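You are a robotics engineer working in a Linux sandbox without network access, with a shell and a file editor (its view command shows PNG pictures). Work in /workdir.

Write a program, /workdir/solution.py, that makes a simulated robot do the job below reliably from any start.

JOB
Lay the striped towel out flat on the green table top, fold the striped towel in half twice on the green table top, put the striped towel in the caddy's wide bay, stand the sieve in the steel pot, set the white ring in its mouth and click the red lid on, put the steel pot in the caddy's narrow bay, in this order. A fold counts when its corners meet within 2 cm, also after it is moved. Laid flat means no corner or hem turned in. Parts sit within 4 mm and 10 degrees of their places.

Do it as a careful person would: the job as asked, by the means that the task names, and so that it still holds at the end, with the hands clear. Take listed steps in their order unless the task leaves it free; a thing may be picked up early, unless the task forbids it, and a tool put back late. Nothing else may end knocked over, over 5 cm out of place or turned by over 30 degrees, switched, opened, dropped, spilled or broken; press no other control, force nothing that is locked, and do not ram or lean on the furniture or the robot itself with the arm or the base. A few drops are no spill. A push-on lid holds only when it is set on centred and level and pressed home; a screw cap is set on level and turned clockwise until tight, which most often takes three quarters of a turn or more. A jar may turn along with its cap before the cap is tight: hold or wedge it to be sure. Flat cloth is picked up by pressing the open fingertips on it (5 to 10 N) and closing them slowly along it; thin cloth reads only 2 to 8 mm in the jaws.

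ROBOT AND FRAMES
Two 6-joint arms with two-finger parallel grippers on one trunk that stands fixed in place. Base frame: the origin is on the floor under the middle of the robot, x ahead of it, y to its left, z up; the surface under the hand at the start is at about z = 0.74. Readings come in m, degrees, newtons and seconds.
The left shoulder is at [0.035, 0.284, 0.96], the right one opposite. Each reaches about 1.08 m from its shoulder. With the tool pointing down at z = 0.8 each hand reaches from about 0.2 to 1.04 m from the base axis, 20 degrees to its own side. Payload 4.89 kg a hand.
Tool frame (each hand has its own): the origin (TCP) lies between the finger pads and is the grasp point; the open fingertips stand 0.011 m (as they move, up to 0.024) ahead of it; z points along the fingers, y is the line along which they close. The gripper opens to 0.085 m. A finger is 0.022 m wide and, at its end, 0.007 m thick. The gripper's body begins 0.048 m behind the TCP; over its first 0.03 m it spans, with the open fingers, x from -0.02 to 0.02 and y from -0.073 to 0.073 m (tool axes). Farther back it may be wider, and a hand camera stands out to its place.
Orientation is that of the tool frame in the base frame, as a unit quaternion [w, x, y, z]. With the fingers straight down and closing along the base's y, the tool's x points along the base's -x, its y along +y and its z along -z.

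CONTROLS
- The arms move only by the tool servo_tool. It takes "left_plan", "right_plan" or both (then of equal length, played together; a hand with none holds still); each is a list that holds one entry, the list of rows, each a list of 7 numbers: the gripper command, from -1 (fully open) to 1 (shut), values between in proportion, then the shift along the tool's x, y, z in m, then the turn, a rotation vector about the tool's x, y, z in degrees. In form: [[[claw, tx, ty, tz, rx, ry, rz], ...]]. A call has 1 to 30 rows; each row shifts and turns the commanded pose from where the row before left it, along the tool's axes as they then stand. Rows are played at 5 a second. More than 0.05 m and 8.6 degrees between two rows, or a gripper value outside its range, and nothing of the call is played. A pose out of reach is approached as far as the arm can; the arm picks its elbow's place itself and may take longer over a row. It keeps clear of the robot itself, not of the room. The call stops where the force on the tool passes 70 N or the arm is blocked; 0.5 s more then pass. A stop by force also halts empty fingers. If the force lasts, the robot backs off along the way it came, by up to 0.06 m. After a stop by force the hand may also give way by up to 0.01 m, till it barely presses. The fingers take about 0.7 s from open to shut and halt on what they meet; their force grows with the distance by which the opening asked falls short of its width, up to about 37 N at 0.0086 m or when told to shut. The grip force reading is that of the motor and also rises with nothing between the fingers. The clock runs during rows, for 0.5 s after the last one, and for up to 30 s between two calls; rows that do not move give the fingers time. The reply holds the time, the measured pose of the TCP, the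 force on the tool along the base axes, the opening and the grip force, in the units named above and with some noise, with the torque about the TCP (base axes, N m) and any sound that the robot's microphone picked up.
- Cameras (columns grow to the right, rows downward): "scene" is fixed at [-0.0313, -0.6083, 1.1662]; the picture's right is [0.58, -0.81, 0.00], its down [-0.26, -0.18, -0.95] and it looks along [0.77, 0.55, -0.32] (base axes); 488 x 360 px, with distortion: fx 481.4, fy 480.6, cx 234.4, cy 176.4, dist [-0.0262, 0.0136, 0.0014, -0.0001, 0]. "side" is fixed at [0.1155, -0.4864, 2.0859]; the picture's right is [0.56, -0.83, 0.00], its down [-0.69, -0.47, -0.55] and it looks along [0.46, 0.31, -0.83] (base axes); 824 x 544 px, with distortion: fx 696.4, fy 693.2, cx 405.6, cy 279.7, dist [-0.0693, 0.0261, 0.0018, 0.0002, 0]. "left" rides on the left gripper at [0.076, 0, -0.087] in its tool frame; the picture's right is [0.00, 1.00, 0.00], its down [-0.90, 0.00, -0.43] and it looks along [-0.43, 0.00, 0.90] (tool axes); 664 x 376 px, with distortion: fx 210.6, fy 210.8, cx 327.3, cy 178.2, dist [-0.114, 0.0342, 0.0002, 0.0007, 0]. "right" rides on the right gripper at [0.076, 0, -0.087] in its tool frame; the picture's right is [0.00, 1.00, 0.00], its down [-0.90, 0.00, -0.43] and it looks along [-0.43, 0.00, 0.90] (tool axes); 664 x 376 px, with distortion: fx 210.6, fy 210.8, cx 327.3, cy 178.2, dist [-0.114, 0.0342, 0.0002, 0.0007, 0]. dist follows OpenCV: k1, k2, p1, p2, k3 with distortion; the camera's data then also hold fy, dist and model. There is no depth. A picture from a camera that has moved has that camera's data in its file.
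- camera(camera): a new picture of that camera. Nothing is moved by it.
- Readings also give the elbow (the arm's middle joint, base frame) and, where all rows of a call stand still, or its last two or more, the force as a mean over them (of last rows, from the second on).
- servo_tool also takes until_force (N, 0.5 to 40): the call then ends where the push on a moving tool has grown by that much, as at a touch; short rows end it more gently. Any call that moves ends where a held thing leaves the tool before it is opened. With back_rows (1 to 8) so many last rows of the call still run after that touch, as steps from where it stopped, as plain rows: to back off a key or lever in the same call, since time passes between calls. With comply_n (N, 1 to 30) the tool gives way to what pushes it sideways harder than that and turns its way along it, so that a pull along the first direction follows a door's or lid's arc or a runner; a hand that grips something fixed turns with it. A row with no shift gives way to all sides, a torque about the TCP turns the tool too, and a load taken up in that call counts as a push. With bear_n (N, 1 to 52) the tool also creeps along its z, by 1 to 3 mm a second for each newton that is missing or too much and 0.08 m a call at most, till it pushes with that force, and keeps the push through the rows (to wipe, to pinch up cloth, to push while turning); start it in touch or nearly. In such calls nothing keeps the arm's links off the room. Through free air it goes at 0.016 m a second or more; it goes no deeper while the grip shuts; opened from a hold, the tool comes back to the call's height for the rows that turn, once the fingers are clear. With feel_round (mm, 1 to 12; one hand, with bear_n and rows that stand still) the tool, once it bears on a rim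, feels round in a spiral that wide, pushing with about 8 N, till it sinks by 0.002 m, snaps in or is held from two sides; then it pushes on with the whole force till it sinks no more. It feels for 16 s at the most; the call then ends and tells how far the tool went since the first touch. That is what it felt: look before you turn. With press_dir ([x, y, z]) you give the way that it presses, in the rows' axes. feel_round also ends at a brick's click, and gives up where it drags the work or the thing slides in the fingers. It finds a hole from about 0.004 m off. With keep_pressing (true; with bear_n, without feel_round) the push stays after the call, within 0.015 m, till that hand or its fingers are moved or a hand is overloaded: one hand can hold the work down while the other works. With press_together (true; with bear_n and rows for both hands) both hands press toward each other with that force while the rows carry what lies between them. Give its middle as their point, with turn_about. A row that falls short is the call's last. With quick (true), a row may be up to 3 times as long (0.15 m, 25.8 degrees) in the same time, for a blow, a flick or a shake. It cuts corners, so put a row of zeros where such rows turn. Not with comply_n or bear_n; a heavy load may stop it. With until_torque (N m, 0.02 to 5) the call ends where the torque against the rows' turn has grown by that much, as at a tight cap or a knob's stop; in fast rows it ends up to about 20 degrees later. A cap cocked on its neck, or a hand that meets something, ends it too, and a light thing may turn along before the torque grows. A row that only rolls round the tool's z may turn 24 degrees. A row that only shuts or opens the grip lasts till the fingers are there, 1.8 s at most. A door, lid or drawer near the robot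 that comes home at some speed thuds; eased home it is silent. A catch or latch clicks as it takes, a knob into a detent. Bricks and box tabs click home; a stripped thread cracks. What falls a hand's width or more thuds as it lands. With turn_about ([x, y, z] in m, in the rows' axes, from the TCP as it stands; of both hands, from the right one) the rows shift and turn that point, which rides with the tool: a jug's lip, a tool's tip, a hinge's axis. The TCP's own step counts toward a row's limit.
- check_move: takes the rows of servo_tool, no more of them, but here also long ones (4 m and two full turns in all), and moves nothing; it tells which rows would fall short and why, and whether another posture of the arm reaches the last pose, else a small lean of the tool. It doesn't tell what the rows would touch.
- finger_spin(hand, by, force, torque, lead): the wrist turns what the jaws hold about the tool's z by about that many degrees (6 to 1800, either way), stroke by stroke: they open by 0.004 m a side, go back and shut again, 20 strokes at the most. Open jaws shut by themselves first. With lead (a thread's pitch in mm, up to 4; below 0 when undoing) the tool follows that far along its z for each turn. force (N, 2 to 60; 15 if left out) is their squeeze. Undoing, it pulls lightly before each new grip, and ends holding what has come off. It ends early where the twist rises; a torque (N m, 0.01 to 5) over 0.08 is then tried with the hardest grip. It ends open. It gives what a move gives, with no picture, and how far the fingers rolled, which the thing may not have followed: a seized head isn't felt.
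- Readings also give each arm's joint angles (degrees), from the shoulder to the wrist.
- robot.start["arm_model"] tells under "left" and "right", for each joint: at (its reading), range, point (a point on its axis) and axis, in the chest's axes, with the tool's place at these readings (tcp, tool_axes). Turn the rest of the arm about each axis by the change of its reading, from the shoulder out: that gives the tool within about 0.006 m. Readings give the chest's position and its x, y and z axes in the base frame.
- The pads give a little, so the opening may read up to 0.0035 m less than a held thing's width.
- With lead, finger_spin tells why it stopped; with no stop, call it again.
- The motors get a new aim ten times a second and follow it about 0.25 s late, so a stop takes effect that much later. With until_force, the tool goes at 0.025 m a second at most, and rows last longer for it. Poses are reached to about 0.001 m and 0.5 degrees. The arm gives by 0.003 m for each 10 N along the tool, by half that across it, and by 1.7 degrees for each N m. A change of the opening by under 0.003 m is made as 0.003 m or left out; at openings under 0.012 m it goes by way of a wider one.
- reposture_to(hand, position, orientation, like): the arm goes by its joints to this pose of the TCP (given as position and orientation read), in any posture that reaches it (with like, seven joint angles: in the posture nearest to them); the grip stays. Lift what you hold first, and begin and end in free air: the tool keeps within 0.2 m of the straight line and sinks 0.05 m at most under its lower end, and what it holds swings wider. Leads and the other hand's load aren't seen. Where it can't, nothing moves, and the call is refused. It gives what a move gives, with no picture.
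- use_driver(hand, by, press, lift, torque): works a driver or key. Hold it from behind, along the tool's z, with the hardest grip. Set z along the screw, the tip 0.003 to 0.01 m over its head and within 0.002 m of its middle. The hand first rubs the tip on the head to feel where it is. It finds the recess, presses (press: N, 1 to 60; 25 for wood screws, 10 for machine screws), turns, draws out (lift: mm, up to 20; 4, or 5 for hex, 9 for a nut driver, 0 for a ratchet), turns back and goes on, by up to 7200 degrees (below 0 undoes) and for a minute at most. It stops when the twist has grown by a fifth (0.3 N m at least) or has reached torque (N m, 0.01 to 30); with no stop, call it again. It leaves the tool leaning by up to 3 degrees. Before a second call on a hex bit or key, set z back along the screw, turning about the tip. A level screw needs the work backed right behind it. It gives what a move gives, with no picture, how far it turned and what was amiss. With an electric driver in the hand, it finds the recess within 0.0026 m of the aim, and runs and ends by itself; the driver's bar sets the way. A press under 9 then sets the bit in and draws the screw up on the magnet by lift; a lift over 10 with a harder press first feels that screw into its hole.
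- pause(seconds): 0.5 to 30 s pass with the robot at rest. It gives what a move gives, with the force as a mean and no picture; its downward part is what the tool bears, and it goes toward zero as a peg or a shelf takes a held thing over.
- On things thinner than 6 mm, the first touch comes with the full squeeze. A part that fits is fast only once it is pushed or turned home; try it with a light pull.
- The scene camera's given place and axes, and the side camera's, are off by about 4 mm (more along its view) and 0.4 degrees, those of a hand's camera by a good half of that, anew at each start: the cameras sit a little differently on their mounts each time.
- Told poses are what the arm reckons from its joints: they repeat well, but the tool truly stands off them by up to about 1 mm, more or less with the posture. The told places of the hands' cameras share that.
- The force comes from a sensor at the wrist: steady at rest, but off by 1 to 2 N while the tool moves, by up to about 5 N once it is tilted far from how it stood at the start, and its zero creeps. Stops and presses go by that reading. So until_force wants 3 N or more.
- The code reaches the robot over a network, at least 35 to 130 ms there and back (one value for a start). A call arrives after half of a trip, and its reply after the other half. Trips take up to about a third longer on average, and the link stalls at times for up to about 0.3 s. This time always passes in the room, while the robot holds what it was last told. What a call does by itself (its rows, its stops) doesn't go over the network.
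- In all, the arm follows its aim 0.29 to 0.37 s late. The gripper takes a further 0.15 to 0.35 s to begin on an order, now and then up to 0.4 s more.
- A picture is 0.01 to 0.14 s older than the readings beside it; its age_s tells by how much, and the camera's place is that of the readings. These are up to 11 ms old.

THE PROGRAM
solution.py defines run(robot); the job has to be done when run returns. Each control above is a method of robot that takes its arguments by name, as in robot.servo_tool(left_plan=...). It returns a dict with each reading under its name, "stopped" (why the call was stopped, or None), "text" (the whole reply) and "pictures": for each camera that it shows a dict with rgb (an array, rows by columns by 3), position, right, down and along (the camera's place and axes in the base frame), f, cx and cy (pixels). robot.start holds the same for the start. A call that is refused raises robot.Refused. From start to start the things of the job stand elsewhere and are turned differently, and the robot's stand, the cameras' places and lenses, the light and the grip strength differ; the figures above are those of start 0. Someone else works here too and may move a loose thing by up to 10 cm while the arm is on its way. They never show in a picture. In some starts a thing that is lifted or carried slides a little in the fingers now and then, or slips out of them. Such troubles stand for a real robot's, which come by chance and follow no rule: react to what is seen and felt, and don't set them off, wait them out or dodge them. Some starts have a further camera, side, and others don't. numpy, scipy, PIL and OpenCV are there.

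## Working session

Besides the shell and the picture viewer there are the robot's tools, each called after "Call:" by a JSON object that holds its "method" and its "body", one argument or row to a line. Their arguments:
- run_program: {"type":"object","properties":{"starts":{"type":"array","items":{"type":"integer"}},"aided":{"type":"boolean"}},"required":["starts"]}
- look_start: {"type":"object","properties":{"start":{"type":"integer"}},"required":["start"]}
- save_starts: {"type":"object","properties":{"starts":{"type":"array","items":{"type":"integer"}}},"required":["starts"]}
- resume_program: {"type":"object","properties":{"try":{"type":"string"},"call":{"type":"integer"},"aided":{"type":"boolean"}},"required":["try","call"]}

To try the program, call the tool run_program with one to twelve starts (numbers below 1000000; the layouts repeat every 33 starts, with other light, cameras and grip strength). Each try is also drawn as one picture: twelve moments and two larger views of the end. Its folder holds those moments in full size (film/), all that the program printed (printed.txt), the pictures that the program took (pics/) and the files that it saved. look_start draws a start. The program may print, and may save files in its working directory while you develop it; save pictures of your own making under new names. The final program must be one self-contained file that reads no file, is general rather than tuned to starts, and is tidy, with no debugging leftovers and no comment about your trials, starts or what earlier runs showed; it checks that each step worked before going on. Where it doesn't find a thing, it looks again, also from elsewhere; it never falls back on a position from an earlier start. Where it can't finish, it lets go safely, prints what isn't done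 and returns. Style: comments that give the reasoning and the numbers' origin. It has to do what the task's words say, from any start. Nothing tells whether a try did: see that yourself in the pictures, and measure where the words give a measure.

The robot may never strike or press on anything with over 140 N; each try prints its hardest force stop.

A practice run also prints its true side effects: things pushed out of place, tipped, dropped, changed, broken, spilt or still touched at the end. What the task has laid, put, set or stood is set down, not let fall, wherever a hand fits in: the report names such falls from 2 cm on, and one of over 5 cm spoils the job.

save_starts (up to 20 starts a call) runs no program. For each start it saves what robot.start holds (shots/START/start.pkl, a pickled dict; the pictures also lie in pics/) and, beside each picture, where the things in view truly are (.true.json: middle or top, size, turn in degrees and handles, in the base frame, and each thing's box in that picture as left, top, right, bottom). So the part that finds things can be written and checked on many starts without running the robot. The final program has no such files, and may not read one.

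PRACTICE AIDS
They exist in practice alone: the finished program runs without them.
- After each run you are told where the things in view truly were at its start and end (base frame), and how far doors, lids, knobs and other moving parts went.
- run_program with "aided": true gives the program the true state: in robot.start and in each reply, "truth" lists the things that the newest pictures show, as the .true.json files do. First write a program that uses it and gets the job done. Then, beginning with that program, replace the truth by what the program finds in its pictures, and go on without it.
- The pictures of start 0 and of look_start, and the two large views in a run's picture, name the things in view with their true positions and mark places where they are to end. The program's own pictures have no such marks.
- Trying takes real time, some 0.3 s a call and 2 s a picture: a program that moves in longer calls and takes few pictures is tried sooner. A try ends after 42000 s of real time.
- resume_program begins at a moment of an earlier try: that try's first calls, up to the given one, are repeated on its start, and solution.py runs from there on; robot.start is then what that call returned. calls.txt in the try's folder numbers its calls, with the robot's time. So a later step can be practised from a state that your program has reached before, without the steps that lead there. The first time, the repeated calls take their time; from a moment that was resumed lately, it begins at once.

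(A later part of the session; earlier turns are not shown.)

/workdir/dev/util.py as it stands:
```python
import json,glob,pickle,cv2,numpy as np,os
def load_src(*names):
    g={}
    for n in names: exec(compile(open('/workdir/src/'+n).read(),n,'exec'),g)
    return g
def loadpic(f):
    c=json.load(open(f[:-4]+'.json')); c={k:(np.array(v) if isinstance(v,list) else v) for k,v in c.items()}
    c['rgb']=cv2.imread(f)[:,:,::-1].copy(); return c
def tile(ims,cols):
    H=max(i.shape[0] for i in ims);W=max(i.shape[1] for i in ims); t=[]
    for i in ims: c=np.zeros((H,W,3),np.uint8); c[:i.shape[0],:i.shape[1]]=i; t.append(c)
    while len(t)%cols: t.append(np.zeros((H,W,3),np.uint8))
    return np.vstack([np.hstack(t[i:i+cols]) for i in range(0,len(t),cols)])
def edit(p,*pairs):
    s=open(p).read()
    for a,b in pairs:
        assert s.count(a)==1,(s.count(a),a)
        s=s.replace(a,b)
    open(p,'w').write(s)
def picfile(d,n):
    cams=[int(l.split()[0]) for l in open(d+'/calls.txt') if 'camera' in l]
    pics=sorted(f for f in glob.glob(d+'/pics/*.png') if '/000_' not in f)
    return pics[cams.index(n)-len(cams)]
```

Call:
{"method": "run_program", "body": {
  "starts": [399,400,401,402,403,404,405,406,407,409,410,411]
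}}

```text
start 399: the program ran to its end; ended at 526 s after 263 calls; force stops 0; side effects: none; picture: runs/060_start399/film.png
truly, at the start (base frame, m): striped towel middle [0.922, 0.25, 0.762], its own corners [[0.818, 0.205, 0.743], [0.882, 0.26, 0.741], [1.029, 0.329, 0.741], [0.976, 0.196, 0.754]], 18% lying open; green table top top [0.875, 0.2, 0.74], turned -90.0 degrees; caddy's wide bay top [0.905, -0.163, 0.745], turned -90.0 degrees; steel pot middle [0.665, -0.089, 0.768], turned -34.0 degrees; brass sieve middle [0.704, -0.196, 0.764], turned 93.0 degrees; splash ring middle [0.638, -0.174, 0.747], turned -165.0 degrees; washer lid middle [0.699, -0.269, 0.75], turned -118.0 degrees; caddy's narrow bay top [0.905, -0.29, 0.745], turned -90.0 degrees; wooden caddy middle [0.905, -0.2, 0.756], turned -90.0 degrees; folded yellow t-shirt middle [0.808, 0.598, 0.77], turned -89.0 degrees
truly, at the end (base frame, m): striped towel middle [0.907, -0.155, 0.749], its own corners [[0.807, -0.089, 0.75], [0.808, -0.093, 0.746], [0.808, -0.09, 0.752], [0.807, -0.091, 0.751]], 25% lying open; green table top top [0.875, 0.2, 0.74], turned -90.0 degrees; caddy's wide bay top [0.905, -0.163, 0.745], turned -90.0 degrees; steel pot middle [0.9, -0.293, 0.773], turned -38.0 degrees; brass sieve middle [0.902, -0.293, 0.773], turned 50.0 degrees; splash ring middle [0.901, -0.293, 0.802], turned -166.0 degrees; washer lid middle [0.9, -0.293, 0.802], turned 151.0 degrees; caddy's narrow bay top [0.905, -0.29, 0.745], turned -90.0 degrees; folded yellow t-shirt middle [0.808, 0.598, 0.77], turned -89.0 degrees; folded yellow t-shirt middle [0.803, 0.602, 0.75], turned -91.0 degrees; wooden caddy middle [0.905, -0.2, 0.756], turned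 -90.0 degrees; door lever middle [0.489, 0.822, 1.021], turned to -0.0 degrees (shut 0.0, open 40.0)
truly, parts that move: door lever turns from 0 (shut) to 40 (open) degrees: -0 at the start, -0 to -0 on the way, -0 at the end
The job is done.

start 400: the program ran to its end; ended at 332 s after 185 calls; force stops 0; side effects: none; picture: runs/060_start400/film.png
truly, at the start (base frame, m): striped towel middle [0.892, 0.228, 0.76], its own corners [[0.766, 0.186, 0.748], [0.842, 0.235, 0.741], [1.011, 0.299, 0.741], [0.933, 0.164, 0.741]], 21% lying open; green table top top [0.875, 0.15, 0.74], turned -90.0 degrees; caddy's wide bay top [0.905, -0.213, 0.745], turned -90.0 degrees; steel pot middle [0.723, -0.13, 0.768], turned 51.0 degrees; brass sieve middle [0.716, -0.205, 0.764], turned -179.0 degrees; splash ring middle [0.649, -0.286, 0.747], turned 60.0 degrees; washer lid middle [0.674, -0.37, 0.75], turned 114.0 degrees; caddy's narrow bay top [0.905, -0.34, 0.745], turned -90.0 degrees; wooden caddy middle [0.905, -0.25, 0.756], turned -90.0 degrees
truly, at the end (base frame, m): striped towel middle [0.907, -0.207, 0.749], its own corners [[0.806, -0.145, 0.758], [0.805, -0.147, 0.749], [0.807, -0.144, 0.748], [0.809, -0.144, 0.746]], 26% lying open; green table top top [0.875, 0.15, 0.74], turned -90.0 degrees; caddy's wide bay top [0.905, -0.213, 0.745], turned -90.0 degrees; steel pot middle [0.904, -0.342, 0.773], turned 44.0 degrees; brass sieve middle [0.903, -0.342, 0.773], turned 44.0 degrees; splash ring middle [0.904, -0.343, 0.802], turned 54.0 degrees; washer lid middle [0.904, -0.342, 0.802], turned 114.0 degrees; caddy's narrow bay top [0.905, -0.34, 0.745], turned -90.0 degrees; folded yellow t-shirt middle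 [0.808, 0.548, 0.77], turned -89.0 degrees; folded yellow t-shirt middle [0.803, 0.552, 0.75], turned -91.0 degrees; door lever middle [0.489, 0.772, 1.021], turned to -0.0 degrees (shut 0.0, open 40.0); wooden caddy middle [0.905, -0.25, 0.756], turned -90.0 degrees
truly, parts that move: door lever turns from 0 (shut) to 40 (open) degrees: -0 at the start, -0 to -0 on the way, -0 at the end
The job is done.

start 401: the program ran to its end; ended at 334 s after 189 calls; force stops 0; side effects: none; picture: runs/060_start401/film.png
truly, at the start (base frame, m): striped towel middle [0.899, 0.213, 0.757], its own corners [[0.785, 0.183, 0.744], [0.857, 0.223, 0.741], [1.022, 0.28, 0.741], [0.922, 0.129, 0.741]], 23% lying open; green table top top [0.875, 0.15, 0.74], turned -90.0 degrees; caddy's wide bay top [0.905, -0.213, 0.745], turned -90.0 degrees; steel pot middle [0.72, -0.126, 0.768], turned -80.0 degrees; brass sieve middle [0.69, -0.283, 0.764], turned -137.0 degrees; splash ring middle [0.696, -0.202, 0.747], turned -162.0 degrees; washer lid middle [0.69, -0.382, 0.75], turned 66.0 degrees; caddy's narrow bay top [0.905, -0.34, 0.745], turned -90.0 degrees; folded yellow t-shirt middle [0.808, 0.548, 0.77], turned -89.0 degrees; wooden caddy middle [0.905, -0.25, 0.756], turned -90.0 degrees
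truly, at the end (base frame, m): striped towel middle [0.906, -0.206, 0.749], its own corners [[0.806, -0.145, 0.758], [0.803, -0.147, 0.748], [0.801, -0.149, 0.747], [0.802, -0.147, 0.746]], 26% lying open; green table top top [0.875, 0.15, 0.74], turned -90.0 degrees; caddy's wide bay top [0.905, -0.213, 0.745], turned -90.0 degrees; steel pot middle [0.902, -0.341, 0.773], turned -82.0 degrees; brass sieve middle [0.903, -0.34, 0.773], turned -180.0 degrees; splash ring middle [0.902, -0.34, 0.802], turned 68.0 degrees; washer lid middle [0.902, -0.341, 0.802], turned 26.0 degrees; caddy's narrow bay top [0.905, -0.34, 0.745], turned -90.0 degrees; folded yellow t-shirt middle [0.808, 0.548, 0.77], turned -89.0 degrees; folded yellow t-shirt middle [0.803, 0.552, 0.75], turned -91.0 degrees; door lever middle [0.489, 0.772, 1.021], turned to -0.0 degrees (shut 0.0, open 40.0); wooden caddy middle [0.905, -0.25, 0.756], turned -90.0 degrees
truly, parts that move: door lever turns from 0 (shut) to 40 (open) degrees: -0 at the start, -0 to -0 on the way, -0 at the end
The job is done.

start 402: the program ran to its end; ended at 342 s after 191 calls; force stops 0; side effects: none; picture: runs/060_start402/film.png
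truly, at the start (base frame, m): striped towel middle [0.87, 0.256, 0.76], its own corners [[0.757, 0.229, 0.757], [0.834, 0.257, 0.741], [0.994, 0.332, 0.741], [0.895, 0.164, 0.741]], 23% lying open; green table top top [0.875, 0.2, 0.74], turned -90.0 degrees; caddy's wide bay top [0.905, -0.163, 0.745], turned -90.0 degrees; steel pot middle [0.642, -0.214, 0.768], turned -19.0 degrees; brass sieve middle [0.683, -0.105, 0.764], turned -94.0 degrees; splash ring middle [0.726, -0.221, 0.747], turned 174.0 degrees; washer lid middle [0.67, -0.308, 0.75], turned 173.0 degrees; caddy's narrow bay top [0.905, -0.29, 0.745], turned -90.0 degrees; wooden caddy middle [0.905, -0.2, 0.756], turned -90.0 degrees
truly, at the end (base frame, m): striped towel middle [0.896, -0.156, 0.749], its own corners [[0.803, -0.087, 0.755], [0.805, -0.085, 0.746], [0.792, -0.094, 0.749], [0.793, -0.098, 0.746]], 27% lying open; green table top top [0.875, 0.2, 0.74], turned -90.0 degrees; caddy's wide bay top [0.905, -0.162, 0.745], turned -90.0 degrees; steel pot middle [0.902, -0.291, 0.773], turned -18.0 degrees; brass sieve middle [0.901, -0.291, 0.773], turned -75.0 degrees; splash ring middle [0.901, -0.291, 0.802], turned 75.0 degrees; washer lid middle [0.902, -0.291, 0.802], turned 173.0 degrees; caddy's narrow bay top [0.905, -0.29, 0.745], turned -90.0 degrees; folded yellow t-shirt middle [0.808, 0.598, 0.77], turned -89.0 degrees; folded yellow t-shirt middle [0.803, 0.602, 0.75], turned -91.0 degrees; wooden caddy middle [0.905, -0.2, 0.756], turned -90.0 degrees; door lever middle [0.489, 0.822, 1.021], turned to -0.0 degrees (shut 0.0, open 40.0)
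truly, parts that move: door lever turns from 0 (shut) to 40 (open) degrees: -0 at the start, -0 to -0 on the way, -0 at the end
The job is done.

start 403: the program ran to its end; ended at 363 s after 201 calls; force stops 0; side effects: none; picture: runs/060_start403/film.png
truly, at the start (base frame, m): striped towel middle [0.93, 0.217, 0.756], its own corners [[0.816, 0.162, 0.754], [0.882, 0.215, 0.741], [1.046, 0.289, 0.741], [0.957, 0.33, 0.741]], 24% lying open; green table top top [0.875, 0.15, 0.74], turned -90.0 degrees; caddy's wide bay top [0.905, -0.213, 0.745], turned -90.0 degrees; steel pot middle [0.707, -0.173, 0.768], turned 125.0 degrees; brass sieve middle [0.643, -0.319, 0.764], turned 91.0 degrees; splash ring middle [0.643, -0.246, 0.747], turned -3.0 degrees; washer lid middle [0.718, -0.353, 0.75], turned 49.0 degrees; caddy's narrow bay top [0.905, -0.34, 0.745], turned -90.0 degrees; wooden caddy middle [0.905, -0.25, 0.756], turned -90.0 degrees
truly, at the end (base frame, m): striped towel middle [0.907, -0.209, 0.749], its own corners [[0.804, -0.142, 0.749], [0.808, -0.144, 0.753], [0.808, -0.145, 0.746], [0.808, -0.144, 0.748]], 26% lying open; green table top top [0.875, 0.15, 0.74], turned -90.0 degrees; caddy's wide bay top [0.905, -0.213, 0.745], turned -90.0 degrees; steel pot middle [0.903, -0.34, 0.773], turned 125.0 degrees; brass sieve middle [0.903, -0.339, 0.773], turned 64.0 degrees; splash ring middle [0.904, -0.339, 0.802], turned -3.0 degrees; washer lid middle [0.903, -0.34, 0.802], turned -20.0 degrees; caddy's narrow bay top [0.905, -0.34, 0.745], turned -90.0 degrees; folded yellow t-shirt middle [0.808, 0.548, 0.77], turned -89.0 degrees; folded yellow t-shirt middle [0.803, 0.552, 0.75], turned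 -91.0 degrees; door lever middle [0.489, 0.772, 1.021], turned to -0.0 degrees (shut 0.0, open 40.0); wooden caddy middle [0.905, -0.25, 0.756], turned -90.0 degrees
truly, parts that move: door lever turns from 0 (shut) to 40 (open) degrees: -0 at the start, -0 to -0 on the way, -0 at the end
The job is done.

start 404: the program ran to its end; ended at 524 s after 275 calls; force stops 0; side effects: none; picture: runs/060_start404/film.png
truly, at the start (base frame, m): striped towel middle [0.906, 0.265, 0.762], its own corners [[0.793, 0.223, 0.748], [0.867, 0.274, 0.741], [1.016, 0.344, 0.741], [0.959, 0.186, 0.741]], 21% lying open; green table top top [0.875, 0.2, 0.74], turned -90.0 degrees; caddy's wide bay top [0.905, -0.163, 0.745], turned -90.0 degrees; steel pot middle [0.716, -0.07, 0.768], turned 35.0 degrees; brass sieve middle [0.636, -0.21, 0.764], turned 130.0 degrees; splash ring middle [0.728, -0.31, 0.747], turned -75.0 degrees; washer lid middle [0.633, -0.324, 0.75], turned -34.0 degrees; caddy's narrow bay top [0.905, -0.29, 0.745], turned -90.0 degrees
truly, at the end (base frame, m): striped towel middle [0.906, -0.157, 0.749], its own corners [[0.806, -0.098, 0.748], [0.807, -0.1, 0.746], [0.801, -0.097, 0.753], [0.798, -0.099, 0.753]], 26% lying open; green table top top [0.875, 0.2, 0.74], turned -90.0 degrees; caddy's wide bay top [0.905, -0.162, 0.745], turned -90.0 degrees; steel pot middle [0.905, -0.292, 0.773], turned 36.0 degrees; brass sieve middle [0.906, -0.292, 0.773], turned 119.0 degrees; splash ring middle [0.905, -0.291, 0.802], turned -164.0 degrees; washer lid middle [0.905, -0.292, 0.802], turned -35.0 degrees; caddy's narrow bay top [0.905, -0.29, 0.745], turned -90.0 degrees; folded yellow t-shirt middle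 [0.808, 0.598, 0.77], turned -89.0 degrees; folded yellow t-shirt middle [0.803, 0.602, 0.75], turned -91.0 degrees; wooden caddy middle [0.905, -0.2, 0.756], turned -90.0 degrees; door lever middle [0.489, 0.822, 1.021], turned to -0.0 degrees (shut 0.0, open 40.0)
truly, parts that move: door lever turns from 0 (shut) to 40 (open) degrees: -0 at the start, -0 to -0 on the way, -0 at the end
The job is done.

start 405: the program ran to its end; ended at 342 s after 189 calls; force stops 0; side effects: none; picture: runs/060_start405/film.png
truly, at the start (base frame, m): striped towel middle [0.844, 0.194, 0.759], its own corners [[0.736, 0.158, 0.744], [0.811, 0.186, 0.741], [0.948, 0.293, 0.741], [0.812, 0.222, 0.785]], 21% lying open; green table top top [0.875, 0.15, 0.74], turned -90.0 degrees; caddy's wide bay top [0.905, -0.213, 0.745], turned -90.0 degrees; steel pot middle [0.721, -0.194, 0.768], turned -176.0 degrees; brass sieve middle [0.656, -0.149, 0.764], turned -72.0 degrees; splash ring middle [0.718, -0.276, 0.747], turned -150.0 degrees; washer lid middle [0.722, -0.362, 0.75], turned 164.0 degrees; caddy's narrow bay top [0.905, -0.34, 0.745], turned -90.0 degrees; folded yellow t-shirt middle [0.808, 0.548, 0.77], turned -89.0 degrees; wooden caddy middle [0.905, -0.25, 0.756], turned -90.0 degrees
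truly, at the end (base frame, m): striped towel middle [0.903, -0.204, 0.749], its own corners [[0.801, -0.141, 0.754], [0.801, -0.143, 0.749], [0.802, -0.143, 0.747], [0.804, -0.144, 0.746]], 26% lying open; green table top top [0.875, 0.15, 0.74], turned -90.0 degrees; caddy's wide bay top [0.905, -0.213, 0.745], turned -90.0 degrees; steel pot middle [0.904, -0.341, 0.773], turned -173.0 degrees; brass sieve middle [0.904, -0.341, 0.773], turned 19.0 degrees; splash ring middle [0.904, -0.341, 0.802], turned 165.0 degrees; washer lid middle [0.904, -0.341, 0.802], turned 84.0 degrees; caddy's narrow bay top [0.905, -0.34, 0.745], turned -90.0 degrees; folded yellow t-shirt middle [0.808, 0.548, 0.77], turned -89.0 degrees; folded yellow t-shirt middle [0.803, 0.552, 0.75], turned -91.0 degrees; wooden caddy middle [0.905, -0.25, 0.756], turned -90.0 degrees
The job is done.

start 406: the program ran to its end; ended at 981 s after 464 calls; force stops 0; side effects: none; picture: runs/060_start406/film.png
truly, at the start (base frame, m): striped towel middle [0.907, 0.221, 0.762], its own corners [[0.802, 0.167, 0.744], [0.865, 0.23, 0.741], [1.012, 0.302, 0.741], [0.95, 0.155, 0.741]], 20% lying open; green table top top [0.875, 0.15, 0.74], turned -90.0 degrees; caddy's wide bay top [0.905, -0.213, 0.745], turned -90.0 degrees; steel pot middle [0.615, -0.201, 0.768], turned -80.0 degrees; brass sieve middle [0.717, -0.172, 0.764], turned -75.0 degrees; splash ring middle [0.694, -0.315, 0.747], turned -165.0 degrees; washer lid middle [0.717, -0.418, 0.75], turned -70.0 degrees; caddy's narrow bay top [0.905, -0.34, 0.745], turned -90.0 degrees; wooden caddy middle [0.905, -0.25, 0.756], turned -90.0 degrees
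truly, at the end (base frame, m): striped towel middle [0.91, -0.21, 0.749], its own corners [[0.813, -0.146, 0.747], [0.814, -0.146, 0.746], [0.806, -0.144, 0.758], [0.803, -0.149, 0.749]], 26% lying open; green table top top [0.875, 0.15, 0.74], turned -90.0 degrees; caddy's wide bay top [0.905, -0.213, 0.745], turned -90.0 degrees; steel pot middle [0.902, -0.342, 0.773], turned -76.0 degrees; brass sieve middle [0.902, -0.343, 0.773], turned -1.0 degrees; splash ring middle [0.902, -0.342, 0.802], turned 162.0 degrees; washer lid middle [0.902, -0.342, 0.802], turned -69.0 degrees; caddy's narrow bay top [0.905, -0.34, 0.745], turned -90.0 degrees; folded yellow t-shirt middle [0.808, 0.548, 0.77], turned -89.0 degrees; folded yellow t-shirt middle [0.803, 0.552, 0.75], turned -91.0 degrees; door lever middle [0.489, 0.772, 1.021], turned to -0.0 degrees (shut 0.0, open 40.0); wooden caddy middle [0.905, -0.25, 0.756], turned -90.0 degrees
truly, parts that move: door lever turns from 0 (shut) to 40 (open) degrees: -0 at the start, -0 to -0 on the way, -0 at the end
The job is done.

start 407: the program ran to its end; ended at 342 s after 199 calls; force stops 0; side effects: none; picture: runs/060_start407/film.png
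truly, at the start (base frame, m): striped towel middle [0.842, 0.19, 0.759], its own corners [[0.715, 0.16, 0.764], [0.803, 0.201, 0.741], [0.952, 0.267, 0.741], [0.846, 0.094, 0.741]], 24% lying open; green table top top [0.875, 0.15, 0.74], turned -90.0 degrees; caddy's wide bay top [0.905, -0.213, 0.745], turned -90.0 degrees; steel pot middle [0.651, -0.274, 0.768], turned 73.0 degrees; brass sieve middle [0.703, -0.154, 0.764], turned -22.0 degrees; splash ring middle [0.73, -0.26, 0.747], turned 178.0 degrees; washer lid middle [0.704, -0.359, 0.75], turned 174.0 degrees; caddy's narrow bay top [0.905, -0.34, 0.745], turned -90.0 degrees; wooden caddy middle [0.905, -0.25, 0.756], turned -90.0 degrees
truly, at the end (base frame, m): striped towel middle [0.905, -0.204, 0.749], its own corners [[0.803, -0.145, 0.753], [0.802, -0.147, 0.75], [0.802, -0.145, 0.747], [0.802, -0.146, 0.746]], 26% lying open; green table top top [0.875, 0.15, 0.74], turned -90.0 degrees; caddy's wide bay top [0.905, -0.213, 0.745], turned -90.0 degrees; steel pot middle [0.902, -0.34, 0.773], turned 74.0 degrees; brass sieve middle [0.902, -0.339, 0.773], turned 40.0 degrees; splash ring middle [0.903, -0.34, 0.802], turned -124.0 degrees; washer lid middle [0.902, -0.34, 0.802], turned 114.0 degrees; caddy's narrow bay top [0.905, -0.34, 0.745], turned -90.0 degrees; folded yellow t-shirt middle [0.808, 0.548, 0.77], turned -89.0 degrees; folded yellow t-shirt middle [0.803, 0.552, 0.75], turned -91.0 degrees; door lever middle [0.489, 0.772, 1.021], turned to -0.0 degrees (shut 0.0, open 40.0); wooden caddy middle [0.905, -0.25, 0.756], turned -90.0 degrees
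truly, parts that move: door lever turns from 0 (shut) to 40 (open) degrees: -0 at the start, -0 to -0 on the way, -0 at the end
The job is done.

start 409: the program ran to its end; ended at 1057 s after 504 calls; force stops 0; side effects: none; picture: runs/060_start409/film.png
truly, at the start (base frame, m): striped towel middle [0.903, 0.219, 0.758], its own corners [[0.786, 0.174, 0.768], [0.857, 0.221, 0.741], [1.005, 0.266, 0.748], [0.89, 0.315, 0.741]], 24% lying open; green table top top [0.875, 0.15, 0.74], turned -90.0 degrees; caddy's wide bay top [0.905, -0.213, 0.745], turned -90.0 degrees; steel pot middle [0.733, -0.17, 0.768], turned 85.0 degrees; brass sieve middle [0.722, -0.25, 0.764], turned -172.0 degrees; splash ring middle [0.646, -0.184, 0.747], turned -39.0 degrees; washer lid middle [0.682, -0.362, 0.75], turned -2.0 degrees; caddy's narrow bay top [0.905, -0.34, 0.745], turned -90.0 degrees
truly, at the end (base frame, m): striped towel middle [0.907, -0.206, 0.749], its own corners [[0.808, -0.146, 0.756], [0.803, -0.15, 0.751], [0.802, -0.147, 0.748], [0.803, -0.147, 0.746]], 26% lying open; green table top top [0.875, 0.15, 0.74], turned -90.0 degrees; caddy's wide bay top [0.905, -0.213, 0.745], turned -90.0 degrees; steel pot middle [0.901, -0.343, 0.773], turned 85.0 degrees; brass sieve middle [0.901, -0.345, 0.773], turned 67.0 degrees; splash ring middle [0.902, -0.344, 0.802], turned -104.0 degrees; washer lid middle [0.901, -0.343, 0.802], turned 173.0 degrees; caddy's narrow bay top [0.905, -0.34, 0.745], turned -90.0 degrees; folded yellow t-shirt middle [0.808, 0.548, 0.77], turned -89.0 degrees; folded yellow t-shirt middle [0.803, 0.552, 0.75], turned -91.0 degrees; door lever middle [0.489, 0.772, 1.021], turned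 to -0.0 degrees (shut 0.0, open 40.0); wooden caddy middle [0.905, -0.25, 0.756], turned -90.0 degrees
truly, parts that move: door lever turns from 0 (shut) to 40 (open) degrees: -0 at the start, -0 to -0 on the way, -0 at the end
The job is done.

start 410: the program ran to its end; ended at 401 s after 212 calls; force stops 0; side effects: none; picture: runs/060_start410/film.png
truly, at the start (base frame, m): striped towel middle [0.906, 0.208, 0.758], its own corners [[0.772, 0.193, 0.773], [0.868, 0.216, 0.741], [1.013, 0.286, 0.741], [0.92, 0.109, 0.741]], 25% lying open; green table top top [0.875, 0.2, 0.74], turned -90.0 degrees; caddy's wide bay top [0.905, -0.163, 0.745], turned -90.0 degrees; steel pot middle [0.653, -0.066, 0.768], turned 9.0 degrees; brass sieve middle [0.659, -0.139, 0.764], turned 169.0 degrees; splash ring middle [0.731, -0.073, 0.747], turned 84.0 degrees; washer lid middle [0.684, -0.224, 0.75], turned -122.0 degrees; caddy's narrow bay top [0.905, -0.29, 0.745], turned -90.0 degrees; folded yellow t-shirt middle [0.808, 0.598, 0.77], turned -89.0 degrees; folded yellow t-shirt middle [0.803, 0.602, 0.75], turned -91.0 degrees; wooden caddy middle [0.905, -0.2, 0.756], turned -90.0 degrees
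truly, at the end (base frame, m): striped towel middle [0.91, -0.153, 0.749], its own corners [[0.808, -0.093, 0.76], [0.807, -0.094, 0.749], [0.807, -0.095, 0.747], [0.808, -0.092, 0.746]], 26% lying open; green table top top [0.875, 0.2, 0.74], turned -90.0 degrees; caddy's wide bay top [0.905, -0.163, 0.745], turned -90.0 degrees; steel pot middle [0.903, -0.289, 0.773], turned 8.0 degrees; brass sieve middle [0.903, -0.288, 0.773], turned 118.0 degrees; splash ring middle [0.903, -0.29, 0.802], turned 15.0 degrees; washer lid middle [0.903, -0.289, 0.802], turned -121.0 degrees; caddy's narrow bay top [0.905, -0.29, 0.745], turned -90.0 degrees; folded yellow t-shirt middle [0.808, 0.598, 0.77], turned -89.0 degrees; folded yellow t-shirt middle [0.803, 0.602, 0.75], turned -91.0 degrees; wooden caddy middle [0.905, -0.2, 0.756], turned -90.0 degrees; door lever middle [0.489, 0.822, 1.021], turned to -0.0 degrees (shut 0.0, open 40.0)
truly, parts that move: door lever turns from 0 (shut) to 40 (open) degrees: -0 at the start, -0 to -0 on the way, -0 at the end
The job is done.

start 411: the program ran to its end; ended at 376 s after 189 calls; force stops 0; side effects: none; picture: runs/060_start411/film.png
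truly, at the start (base frame, m): striped towel middle [0.906, 0.158, 0.758], its own corners [[0.771, 0.143, 0.773], [0.868, 0.166, 0.741], [1.013, 0.236, 0.741], [0.919, 0.059, 0.741]], 25% lying open; green table top top [0.875, 0.15, 0.74], turned -90.0 degrees; caddy's wide bay top [0.905, -0.213, 0.745], turned -90.0 degrees; steel pot middle [0.682, -0.151, 0.768], turned 83.0 degrees; brass sieve middle [0.717, -0.22, 0.764], turned -166.0 degrees; splash ring middle [0.708, -0.293, 0.747], turned -40.0 degrees; washer lid middle [0.681, -0.392, 0.75], turned -157.0 degrees; caddy's narrow bay top [0.905, -0.34, 0.745], turned -90.0 degrees; wooden caddy middle [0.905, -0.25, 0.756], turned -90.0 degrees
truly, at the end (base frame, m): striped towel middle [0.903, -0.208, 0.749], its own corners [[0.807, -0.143, 0.761], [0.807, -0.142, 0.752], [0.8, -0.149, 0.759], [0.802, -0.147, 0.746]], 26% lying open; green table top top [0.875, 0.15, 0.74], turned -90.0 degrees; caddy's wide bay top [0.905, -0.213, 0.745], turned -90.0 degrees; steel pot middle [0.899, -0.343, 0.773], turned 78.0 degrees; brass sieve middle [0.9, -0.343, 0.773], turned 136.0 degrees; splash ring middle [0.898, -0.343, 0.802], turned -149.0 degrees; washer lid middle [0.899, -0.343, 0.802], turned -158.0 degrees; caddy's narrow bay top [0.905, -0.34, 0.745], turned -90.0 degrees; folded yellow t-shirt middle [0.808, 0.548, 0.77], turned -89.0 degrees; folded yellow t-shirt middle [0.803, 0.552, 0.75], turned -91.0 degrees; door lever middle [0.489, 0.772, 1.021], turned to -0.0 degrees (shut 0.0, open 40.0); wooden caddy middle [0.905, -0.25, 0.756], turned -90.0 degrees
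truly, parts that move: door lever turns from 0 (shut) to 40 (open) degrees: -0 at the start, -0 to -0 on the way, -0 at the end
The job is done.
```

```bash
cd /workdir; cmp solution.py dev/final_060.py && echo same; python3 - <<'E'
import numpy as np, itertools
C={399:[[0.807,-0.089,0.75],[0.808,-0.093,0.746],[0.808,-0.09,0.752],[0.807,-0.091,0.751]],
400:[[0.806,-0.145,0.758],[0.805,-0.147,0.749],[0.807,-0.144,0.748],[0.809,-0.144,0.746]],
401:[[0.806,-0.145,0.758],[0.803,-0.147,0.748],[0.801,-0.149,0.747],[0.802,-0.147,0.746]],
402:[[0.803,-0.087,0.755],[0.805,-0.085,0.746],[0.792,-0.094,0.749],[0.793,-0.098,0.746]],
403:[[0.804,-0.142,0.749],[0.808,-0.144,0.753],[0.808,-0.145,0.746],[0.808,-0.144,0.748]],
404:[[0.806,-0.098,0.748],[0.807,-0.1,0.746],[0.801,-0.097,0.753],[0.798,-0.099,0.753]],
405:[[0.801,-0.141,0.754],[0.801,-0.143,0.749],[0.802,-0.143,0.747],[0.804,-0.144,0.746]],
406:[[0.813,-0.146,0.747],[0.814,-0.146,0.746],[0.806,-0.144,0.758],[0.803,-0.149,0.749]],
407:[[0.803,-0.145,0.753],[0.802,-0.147,0.75],[0.802,-0.145,0.747],[0.802,-0.146,0.746]],
409:[[0.808,-0.146,0.756],[0.803,-0.15,0.751],[0.802,-0.147,0.748],[0.803,-0.147,0.746]],
410:[[0.808,-0.093,0.76],[0.807,-0.094,0.749],[0.807,-0.095,0.747],[0.808,-0.092,0.746]],
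411:[[0.807,-0.143,0.761],[0.807,-0.142,0.752],[0.8,-0.149,0.759],[0.802,-0.147,0.746]]}
print({k:round(1000*max(np.linalg.norm(np.subtract(a,b)) for a,b in itertools.combinations(v,2)),1) for k,v in C.items()})
E
cat dev/seq.py; for s in 406 409; do python3 dev/seq.py 060_start$s dev/m$s.png; done; python3 -c "
import cv2
for s in (406,409): print(cv2.imread(f'/workdir/dev/m{s}.png').shape)"
```

```text
same
{399: np.float64(6.7), 400: np.float64(12.4), 401: np.float64(12.8), 402: np.float64(17.7), 403: np.float64(7.1), 404: np.float64(11.4), 405: np.float64(9.1), 406: np.float64(14.6), 407: np.float64(7.1), 409: np.float64(11.2), 410: np.float64(14.0), 411: np.float64(16.3)}
"""montage of all top views of the towel in an (unaided) run: python3 dev/seq.py 053_start375"""
import sys; sys.path.insert(0,'/workdir/dev')
from util import *
g=load_src('a_geom.py','b_move.py','c_see.py'); g['log']=lambda *a,**k:None; g['VAR']={}
d='runs/'+sys.argv[1]
lines=[l for l in open(d+'/calls.txt') if 'camera' in l]
ims=[]
for l in lines:
    c=int(l.split()[0]); p=loadpic(picfile(d,c))
    if p['position'][2]<1.03 or p['position'][1]<-0.0 : continue
    v=g['Map'](p,0.744); t=g['Towel'](v)
    if not t.found: continue
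    fr=t.frame(); s=np.sort(np.linalg.norm(fr-np.roll(fr,-1,0),axis=1))
    sh=[k for k in (1,2,4) if t.shaped(k)]
    print(l.strip()[:40],(s*1000).round(0),'misfit',round(t.misfit()*1000,1),sh,'recess',round(t.recess()*1000,1) if s[3]<0.26 else '', 'curled',len(t.curled()) if s[0]>0.24 else '')
    im=v.rgb[30:300,200:520,::-1].copy(); cv2.putText(im,f'{c} {sh}',(3,14),0,0.5,(0,0,255),1); ims.append(im)
cv2.imwrite(sys.argv[2] if len(sys.argv)>2 else 'dev/m.png',tile(ims,6))
2 1.9 s camera [ 76. 175. 247. 297.] misfit 92.1 [] recess  curled 
4 3.3 s camera [ 76. 173. 243. 286.] misfit 86.5 [] recess  curled 
11 20.2 s camera [149. 149. 632. 632.] misfit 114.6 [] recess  curled 
20 43.6 s camera [229. 229. 492. 492.] misfit 165.8 [] recess  curled 
30 65.7 s camera [263. 284. 383. 393.] misfit 21.7 [] recess  curled 2
32 66.9 s camera [267. 285. 303. 404.] misfit 70.6 [] recess  curled 2
41 88.6 s camera [271. 279. 386. 400.] misfit 11.0 [] recess  curled 2
51 110.0 s camera [237. 244. 407. 420.] misfit 7.2 [] recess  curled 
67 141.7 s camera [274. 281. 408. 415.] misfit 8.3 [1] recess  curled 1
69 142.9 s camera [274. 281. 408. 416.] misfit 9.2 [1] recess  curled 1
76 167.7 s camera [274. 280. 413. 413.] misfit 13.4 [] recess  curled 1
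78 168.9 s camera [275. 280. 413. 415.] misfit 14.9 [] recess  curled 1
93 200.3 s camera [272. 281. 406. 415.] misfit 14.8 [] recess  curled 1
101 225.3 s camera [275. 280. 414. 415.] misfit 4.1 [1] recess  curled 0
116 255.7 s camera [275. 281. 408. 416.] misfit 6.8 [1] recess  curled 0
134 287.4 s camera [137. 144. 416. 424.] misfit 3.4 [2] recess  curled 
140 299.1 s camera [143. 143. 418. 422.] misfit 5.3 [2] recess  curled 
154 326.2 s camera [139. 143. 212. 213.] misfit 3.6 [4] recess 4.6 curled 
163 345.7 s camera [110. 233. 277. 414.] misfit 129.7 [] recess  curled 
168 355.0 s camera [130. 145. 167. 201.] misfit 56.5 [] recess 9.8 curled 
175 371.4 s camera [ 83. 143. 491. 563.] misfit 40.3 [] recess  curled 
184 394.8 s camera [103. 136. 366. 414.] misfit 31.9 [] recess  curled 
194 417.8 s camera [148. 164. 414. 465.] misfit 49.7 [] recess  curled 
203 438.5 s camera [127. 192. 418. 474.] misfit 65.6 [] recess  curled 
212 458.9 s camera [137. 194. 414. 476.] misfit 64.5 [] recess  curled 
220 474.8 s camera [129. 176. 312. 350.] misfit 31.6 [] recess  curled 
227 491.1 s camera [156. 169. 507. 562.] misfit 43.2 [] recess  curled 
236 514.1 s camera [164. 164. 431. 431.] misfit 66.1 [] recess  curled 
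246 536.6 s camera [ 79. 214. 320. 434.] misfit 38.2 [] recess  curled 
258 562.7 s camera [274. 274. 410. 416.] misfit 7.4 [1] recess  curled 0
274 595.5 s camera [278. 278. 409. 415.] misfit 13.4 [] recess  curled 1
281 620.4 s camera [276. 276. 411. 416.] misfit 14.1 [] recess  curled 1
296 652.5 s camera [275. 280. 406. 416.] misfit 15.1 [] recess  curled 1
304 677.9 s camera [275. 278. 411. 415.] misfit 5.0 [1] recess  curled 0
319 709.8 s camera [274. 278. 410. 416.] misfit 4.0 [1] recess  curled 0
337 741.9 s camera [138. 145. 415. 423.] misfit 5.9 [2] recess  curled 
343 754.2 s camera [140. 141. 417. 420.] misfit 6.3 [2] recess  curled 
357 781.3 s camera [139. 144. 211. 215.] misfit 5.0 [4] recess 5.0 curled 
365 797.2 s camera [140. 143. 215. 215.] misfit 3.8 [4] recess 3.3 curled 
2 1.7 s camera [124. 155. 226. 238.] misfit 55.3 [] recess 30.4 curled 
4 3.3 s camera [122. 156. 223. 251.] misfit 53.8 [] recess 29.4 curled 
11 21.4 s camera [149. 152. 533. 592.] misfit 52.6 [] recess  curled 
20 44.6 s camera [202. 262. 369. 380.] misfit 51.4 [] recess  curled 
29 66.5 s camera [241. 263. 365. 371.] misfit 18.3 [] recess  curled 3
39 88.9 s camera [269. 274. 358. 363.] misfit 5.1 [] recess  curled 2
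41 90.2 s camera [270. 274. 358. 364.] misfit 8.0 [] recess  curled 2
48 111.6 s camera [ 34. 187. 538. 591.] misfit 68.7 [] recess  curled 
57 134.3 s camera [228. 228. 470. 470.] misfit 127.1 [] recess  curled 
67 157.4 s camera [250. 278. 353. 406.] misfit 30.8 [] recess  curled 2
83 190.7 s camera [264. 276. 396. 409.] misfit 9.6 [] recess  curled 0
99 224.0 s camera [270. 274. 407. 410.] misfit 6.8 [1] recess  curled 0
117 257.9 s camera [135. 140. 405. 415.] misfit 6.2 [2] recess  curled 
123 270.0 s camera [138. 139. 407. 411.] misfit 7.2 [2] recess  curled 
125 271.2 s camera [138. 139. 407. 411.] misfit 7.1 [2] recess  curled 
139 298.4 s camera [139. 140. 204. 208.] misfit 4.8 [4] recess 3.2 curled 
148 318.1 s camera [ 92. 153. 573. 617.] misfit 62.0 [] recess  curled 
157 339.0 s camera [239. 239. 496. 496.] misfit 140.8 [] recess  curled 
166 360.3 s camera [271. 277. 396. 412.] misfit 9.6 [] recess  curled 1
182 393.6 s camera [273. 274. 395. 413.] misfit 8.9 [] recess  curled 1
190 424.8 s camera [272. 275. 407. 410.] misfit 12.0 [] recess  curled 1
205 456.1 s camera [273. 273. 403. 409.] misfit 11.8 [] recess  curled 1
213 486.9 s camera [273. 276. 409. 409.] misfit 7.9 [1] recess  curled 0
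228 518.1 s camera [272. 273. 404. 413.] misfit 4.6 [1] recess  curled 0
246 552.3 s camera [137. 138. 411. 414.] misfit 3.7 [2] recess  curled 
252 564.2 s camera [137. 139. 410. 414.] misfit 4.8 [2] recess  curled 
254 565.4 s camera [137. 139. 410. 415.] misfit 5.0 [2] recess  curled 
268 592.7 s camera [141. 141. 210. 218.] misfit 16.3 [4] recess 4.4 curled 
277 613.2 s camera [162. 184. 503. 601.] misfit 108.0 [] recess  curled 
286 636.3 s camera [255. 255. 451. 451.] misfit 150.4 [] recess  curled 4
296 659.2 s camera [175. 263. 383. 430.] misfit 142.9 [] recess  curled 
306 681.3 s camera [267. 274. 367. 390.] misfit 6.8 [] recess  curled 2
316 703.5 s camera [257. 278. 394. 411.] misfit 15.9 [] recess  curled 2
318 704.8 s camera [262. 276. 393. 410.] misfit 15.4 [] recess  curled 2
325 729.2 s camera [268. 276. 405. 413.] misfit 9.4 [1] recess  curled 1
327 730.5 s camera [271. 274. 405. 412.] misfit 9.6 [1] recess  curled 1
344 761.8 s camera [270. 273. 408. 414.] misfit 6.7 [1] recess  curled 0
359 794.4 s camera [271. 275. 407. 408.] misfit 8.0 [1] recess  curled 0
377 826.9 s camera [137. 138. 413. 415.] misfit 5.9 [2] recess  curled 
383 839.8 s camera [137. 139. 415. 415.] misfit 5.0 [2] recess  curled 
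385 841.1 s camera [137. 139. 415. 415.] misfit 5.4 [2] recess  curled 
399 868.3 s camera [138. 139. 207. 210.] misfit 6.4 [4] recess 3.2 curled 
407 884.0 s camera [138. 138. 208. 208.] misfit 4.2 [4] recess 2.6 curled 
(1890, 1920, 3)
(2160, 1920, 3)
```

View /workdir/runs/060_start409/film.png

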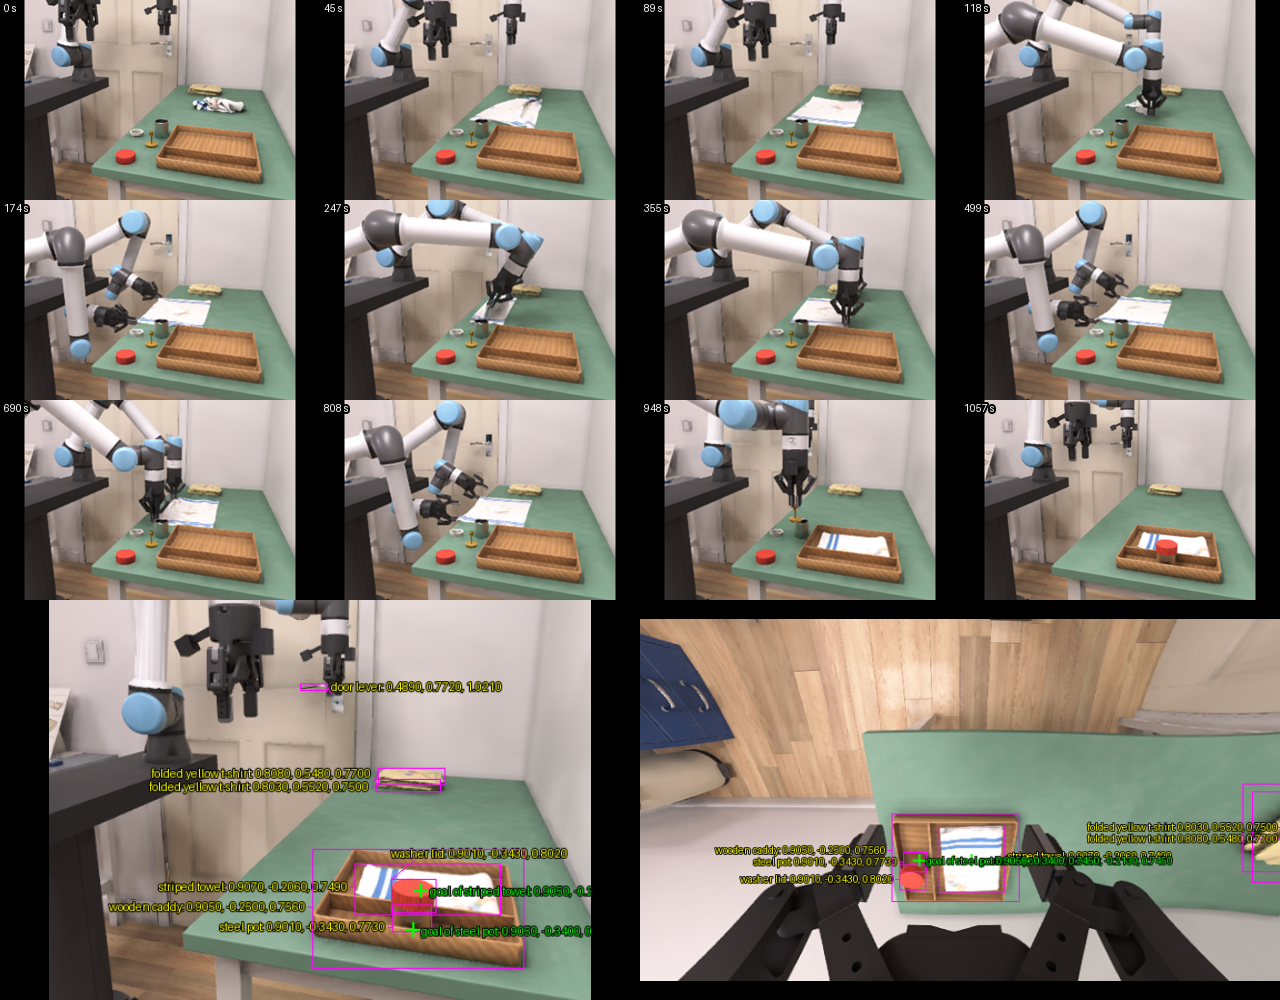

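```bash
cd /workdir && cmp solution.py dev/final_060.py && echo identical && wc -l solution.py && python3 -m py_compile solution.py && ls && ls -dt */ | head -5; grep -n "open(\|np.load\|pickle\|truth\|imwrite\|\.save(" solution.py
```

```text
identical
1974 solution.py
__pycache__
dev
pics
runs
shots
solution.py
src
start0
__pycache__/
dev/
runs/
src/
shots/
```

```bash
cd /workdir && find . -name printed.txt -printf '%T@ %p\n' | sort -n | tail -14
```

```text
1798828849.7191597310 ./runs/059_start22/printed.txt
1798828849.8705334670 ./runs/059_start24/printed.txt
1798829850.5639148820 ./runs/060_start402/printed.txt
1798829855.3559151110 ./runs/060_start407/printed.txt
1798829865.8319156120 ./runs/060_start405/printed.txt
1798829889.8919167620 ./runs/060_start400/printed.txt
1798829903.4639174110 ./runs/060_start401/printed.txt
1798829930.5759187070 ./runs/060_start411/printed.txt
1798829957.2679199830 ./runs/060_start403/printed.txt
1798829970.9159206350 ./runs/060_start410/printed.txt
1798830392.3919407840 ./runs/060_start399/printed.txt
1798830401.6399412270 ./runs/060_start404/printed.txt
1798832006.7560179610 ./runs/060_start406/printed.txt
1798832387.8440361800 ./runs/060_start409/printed.txt
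```

```bash
cd /workdir && for d in runs/060_*; do echo "=== $d"; cat $d/printed.txt | cut -c1-220; echo "-- sounds/slips in calls:"; grep -i -c "thud" $d/calls.txt; grep -i "slip\|left the\|leaves\|thud" $d/calls.txt | cut -c1-200 | head; done; ls runs/060_start406
```

```text
=== runs/060_start399
The job is done.
-- sounds/slips in calls:
0
=== runs/060_start400
The job is done.
-- sounds/slips in calls:
0
=== runs/060_start401
The job is done.
-- sounds/slips in calls:
0
=== runs/060_start402
The job is done.
-- sounds/slips in calls:
0
=== runs/060_start403
The job is done.
-- sounds/slips in calls:
0
=== runs/060_start404
The job is done.
-- sounds/slips in calls:
0
=== runs/060_start405
The job is done.
-- sounds/slips in calls:
0
=== runs/060_start406
The job is done.
-- sounds/slips in calls:
0
=== runs/060_start407
The job is done.
-- sounds/slips in calls:
0
=== runs/060_start409
The job is done.
-- sounds/slips in calls:
0
=== runs/060_start410
The job is done.
-- sounds/slips in calls:
0
=== runs/060_start411
The job is done.
-- sounds/slips in calls:
0
calls.txt
film
film.png
pics
printed.txt
solution.py
```

```bash
cd /workdir && head -20 runs/060_start406/calls.txt | cut -c1-260; echo ...; for d in runs/060_*; do echo -n "$d: "; wc -l < $d/calls.txt; done; cat runs/060_*/calls.txt | sed 's/[0-9.]\+//g' | cut -c1-100 | sort | uniq -c | sort -rn | head -20
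```

```text
1 1.8 s servo_tool
2 1.9 s camera
3 3.3 s servo_tool
4 3.3 s camera
5 5.9 s servo_tool
6 7.3 s servo_tool
7 10.4 s servo_tool
8 17.2 s servo_tool
9 18.3 s servo_tool
10 20.2 s servo_tool
11 20.2 s camera
12 22.5 s servo_tool
13 23.8 s servo_tool
14 27.1 s servo_tool
15 29.5 s servo_tool
16 31.8 s servo_tool
17 36.8 s servo_tool
18 40.9 s servo_tool
19 43.6 s servo_tool
20 43.6 s camera
...
runs/060_start399: 263
runs/060_start400: 185
runs/060_start401: 189
runs/060_start402: 191
runs/060_start403: 201
runs/060_start404: 275
runs/060_start405: 189
runs/060_start406: 464
runs/060_start407: 199
runs/060_start409: 504
runs/060_start410: 212
runs/060_start411: 189
   2417   s servo_tool
    642   s camera
      2   s pause
```

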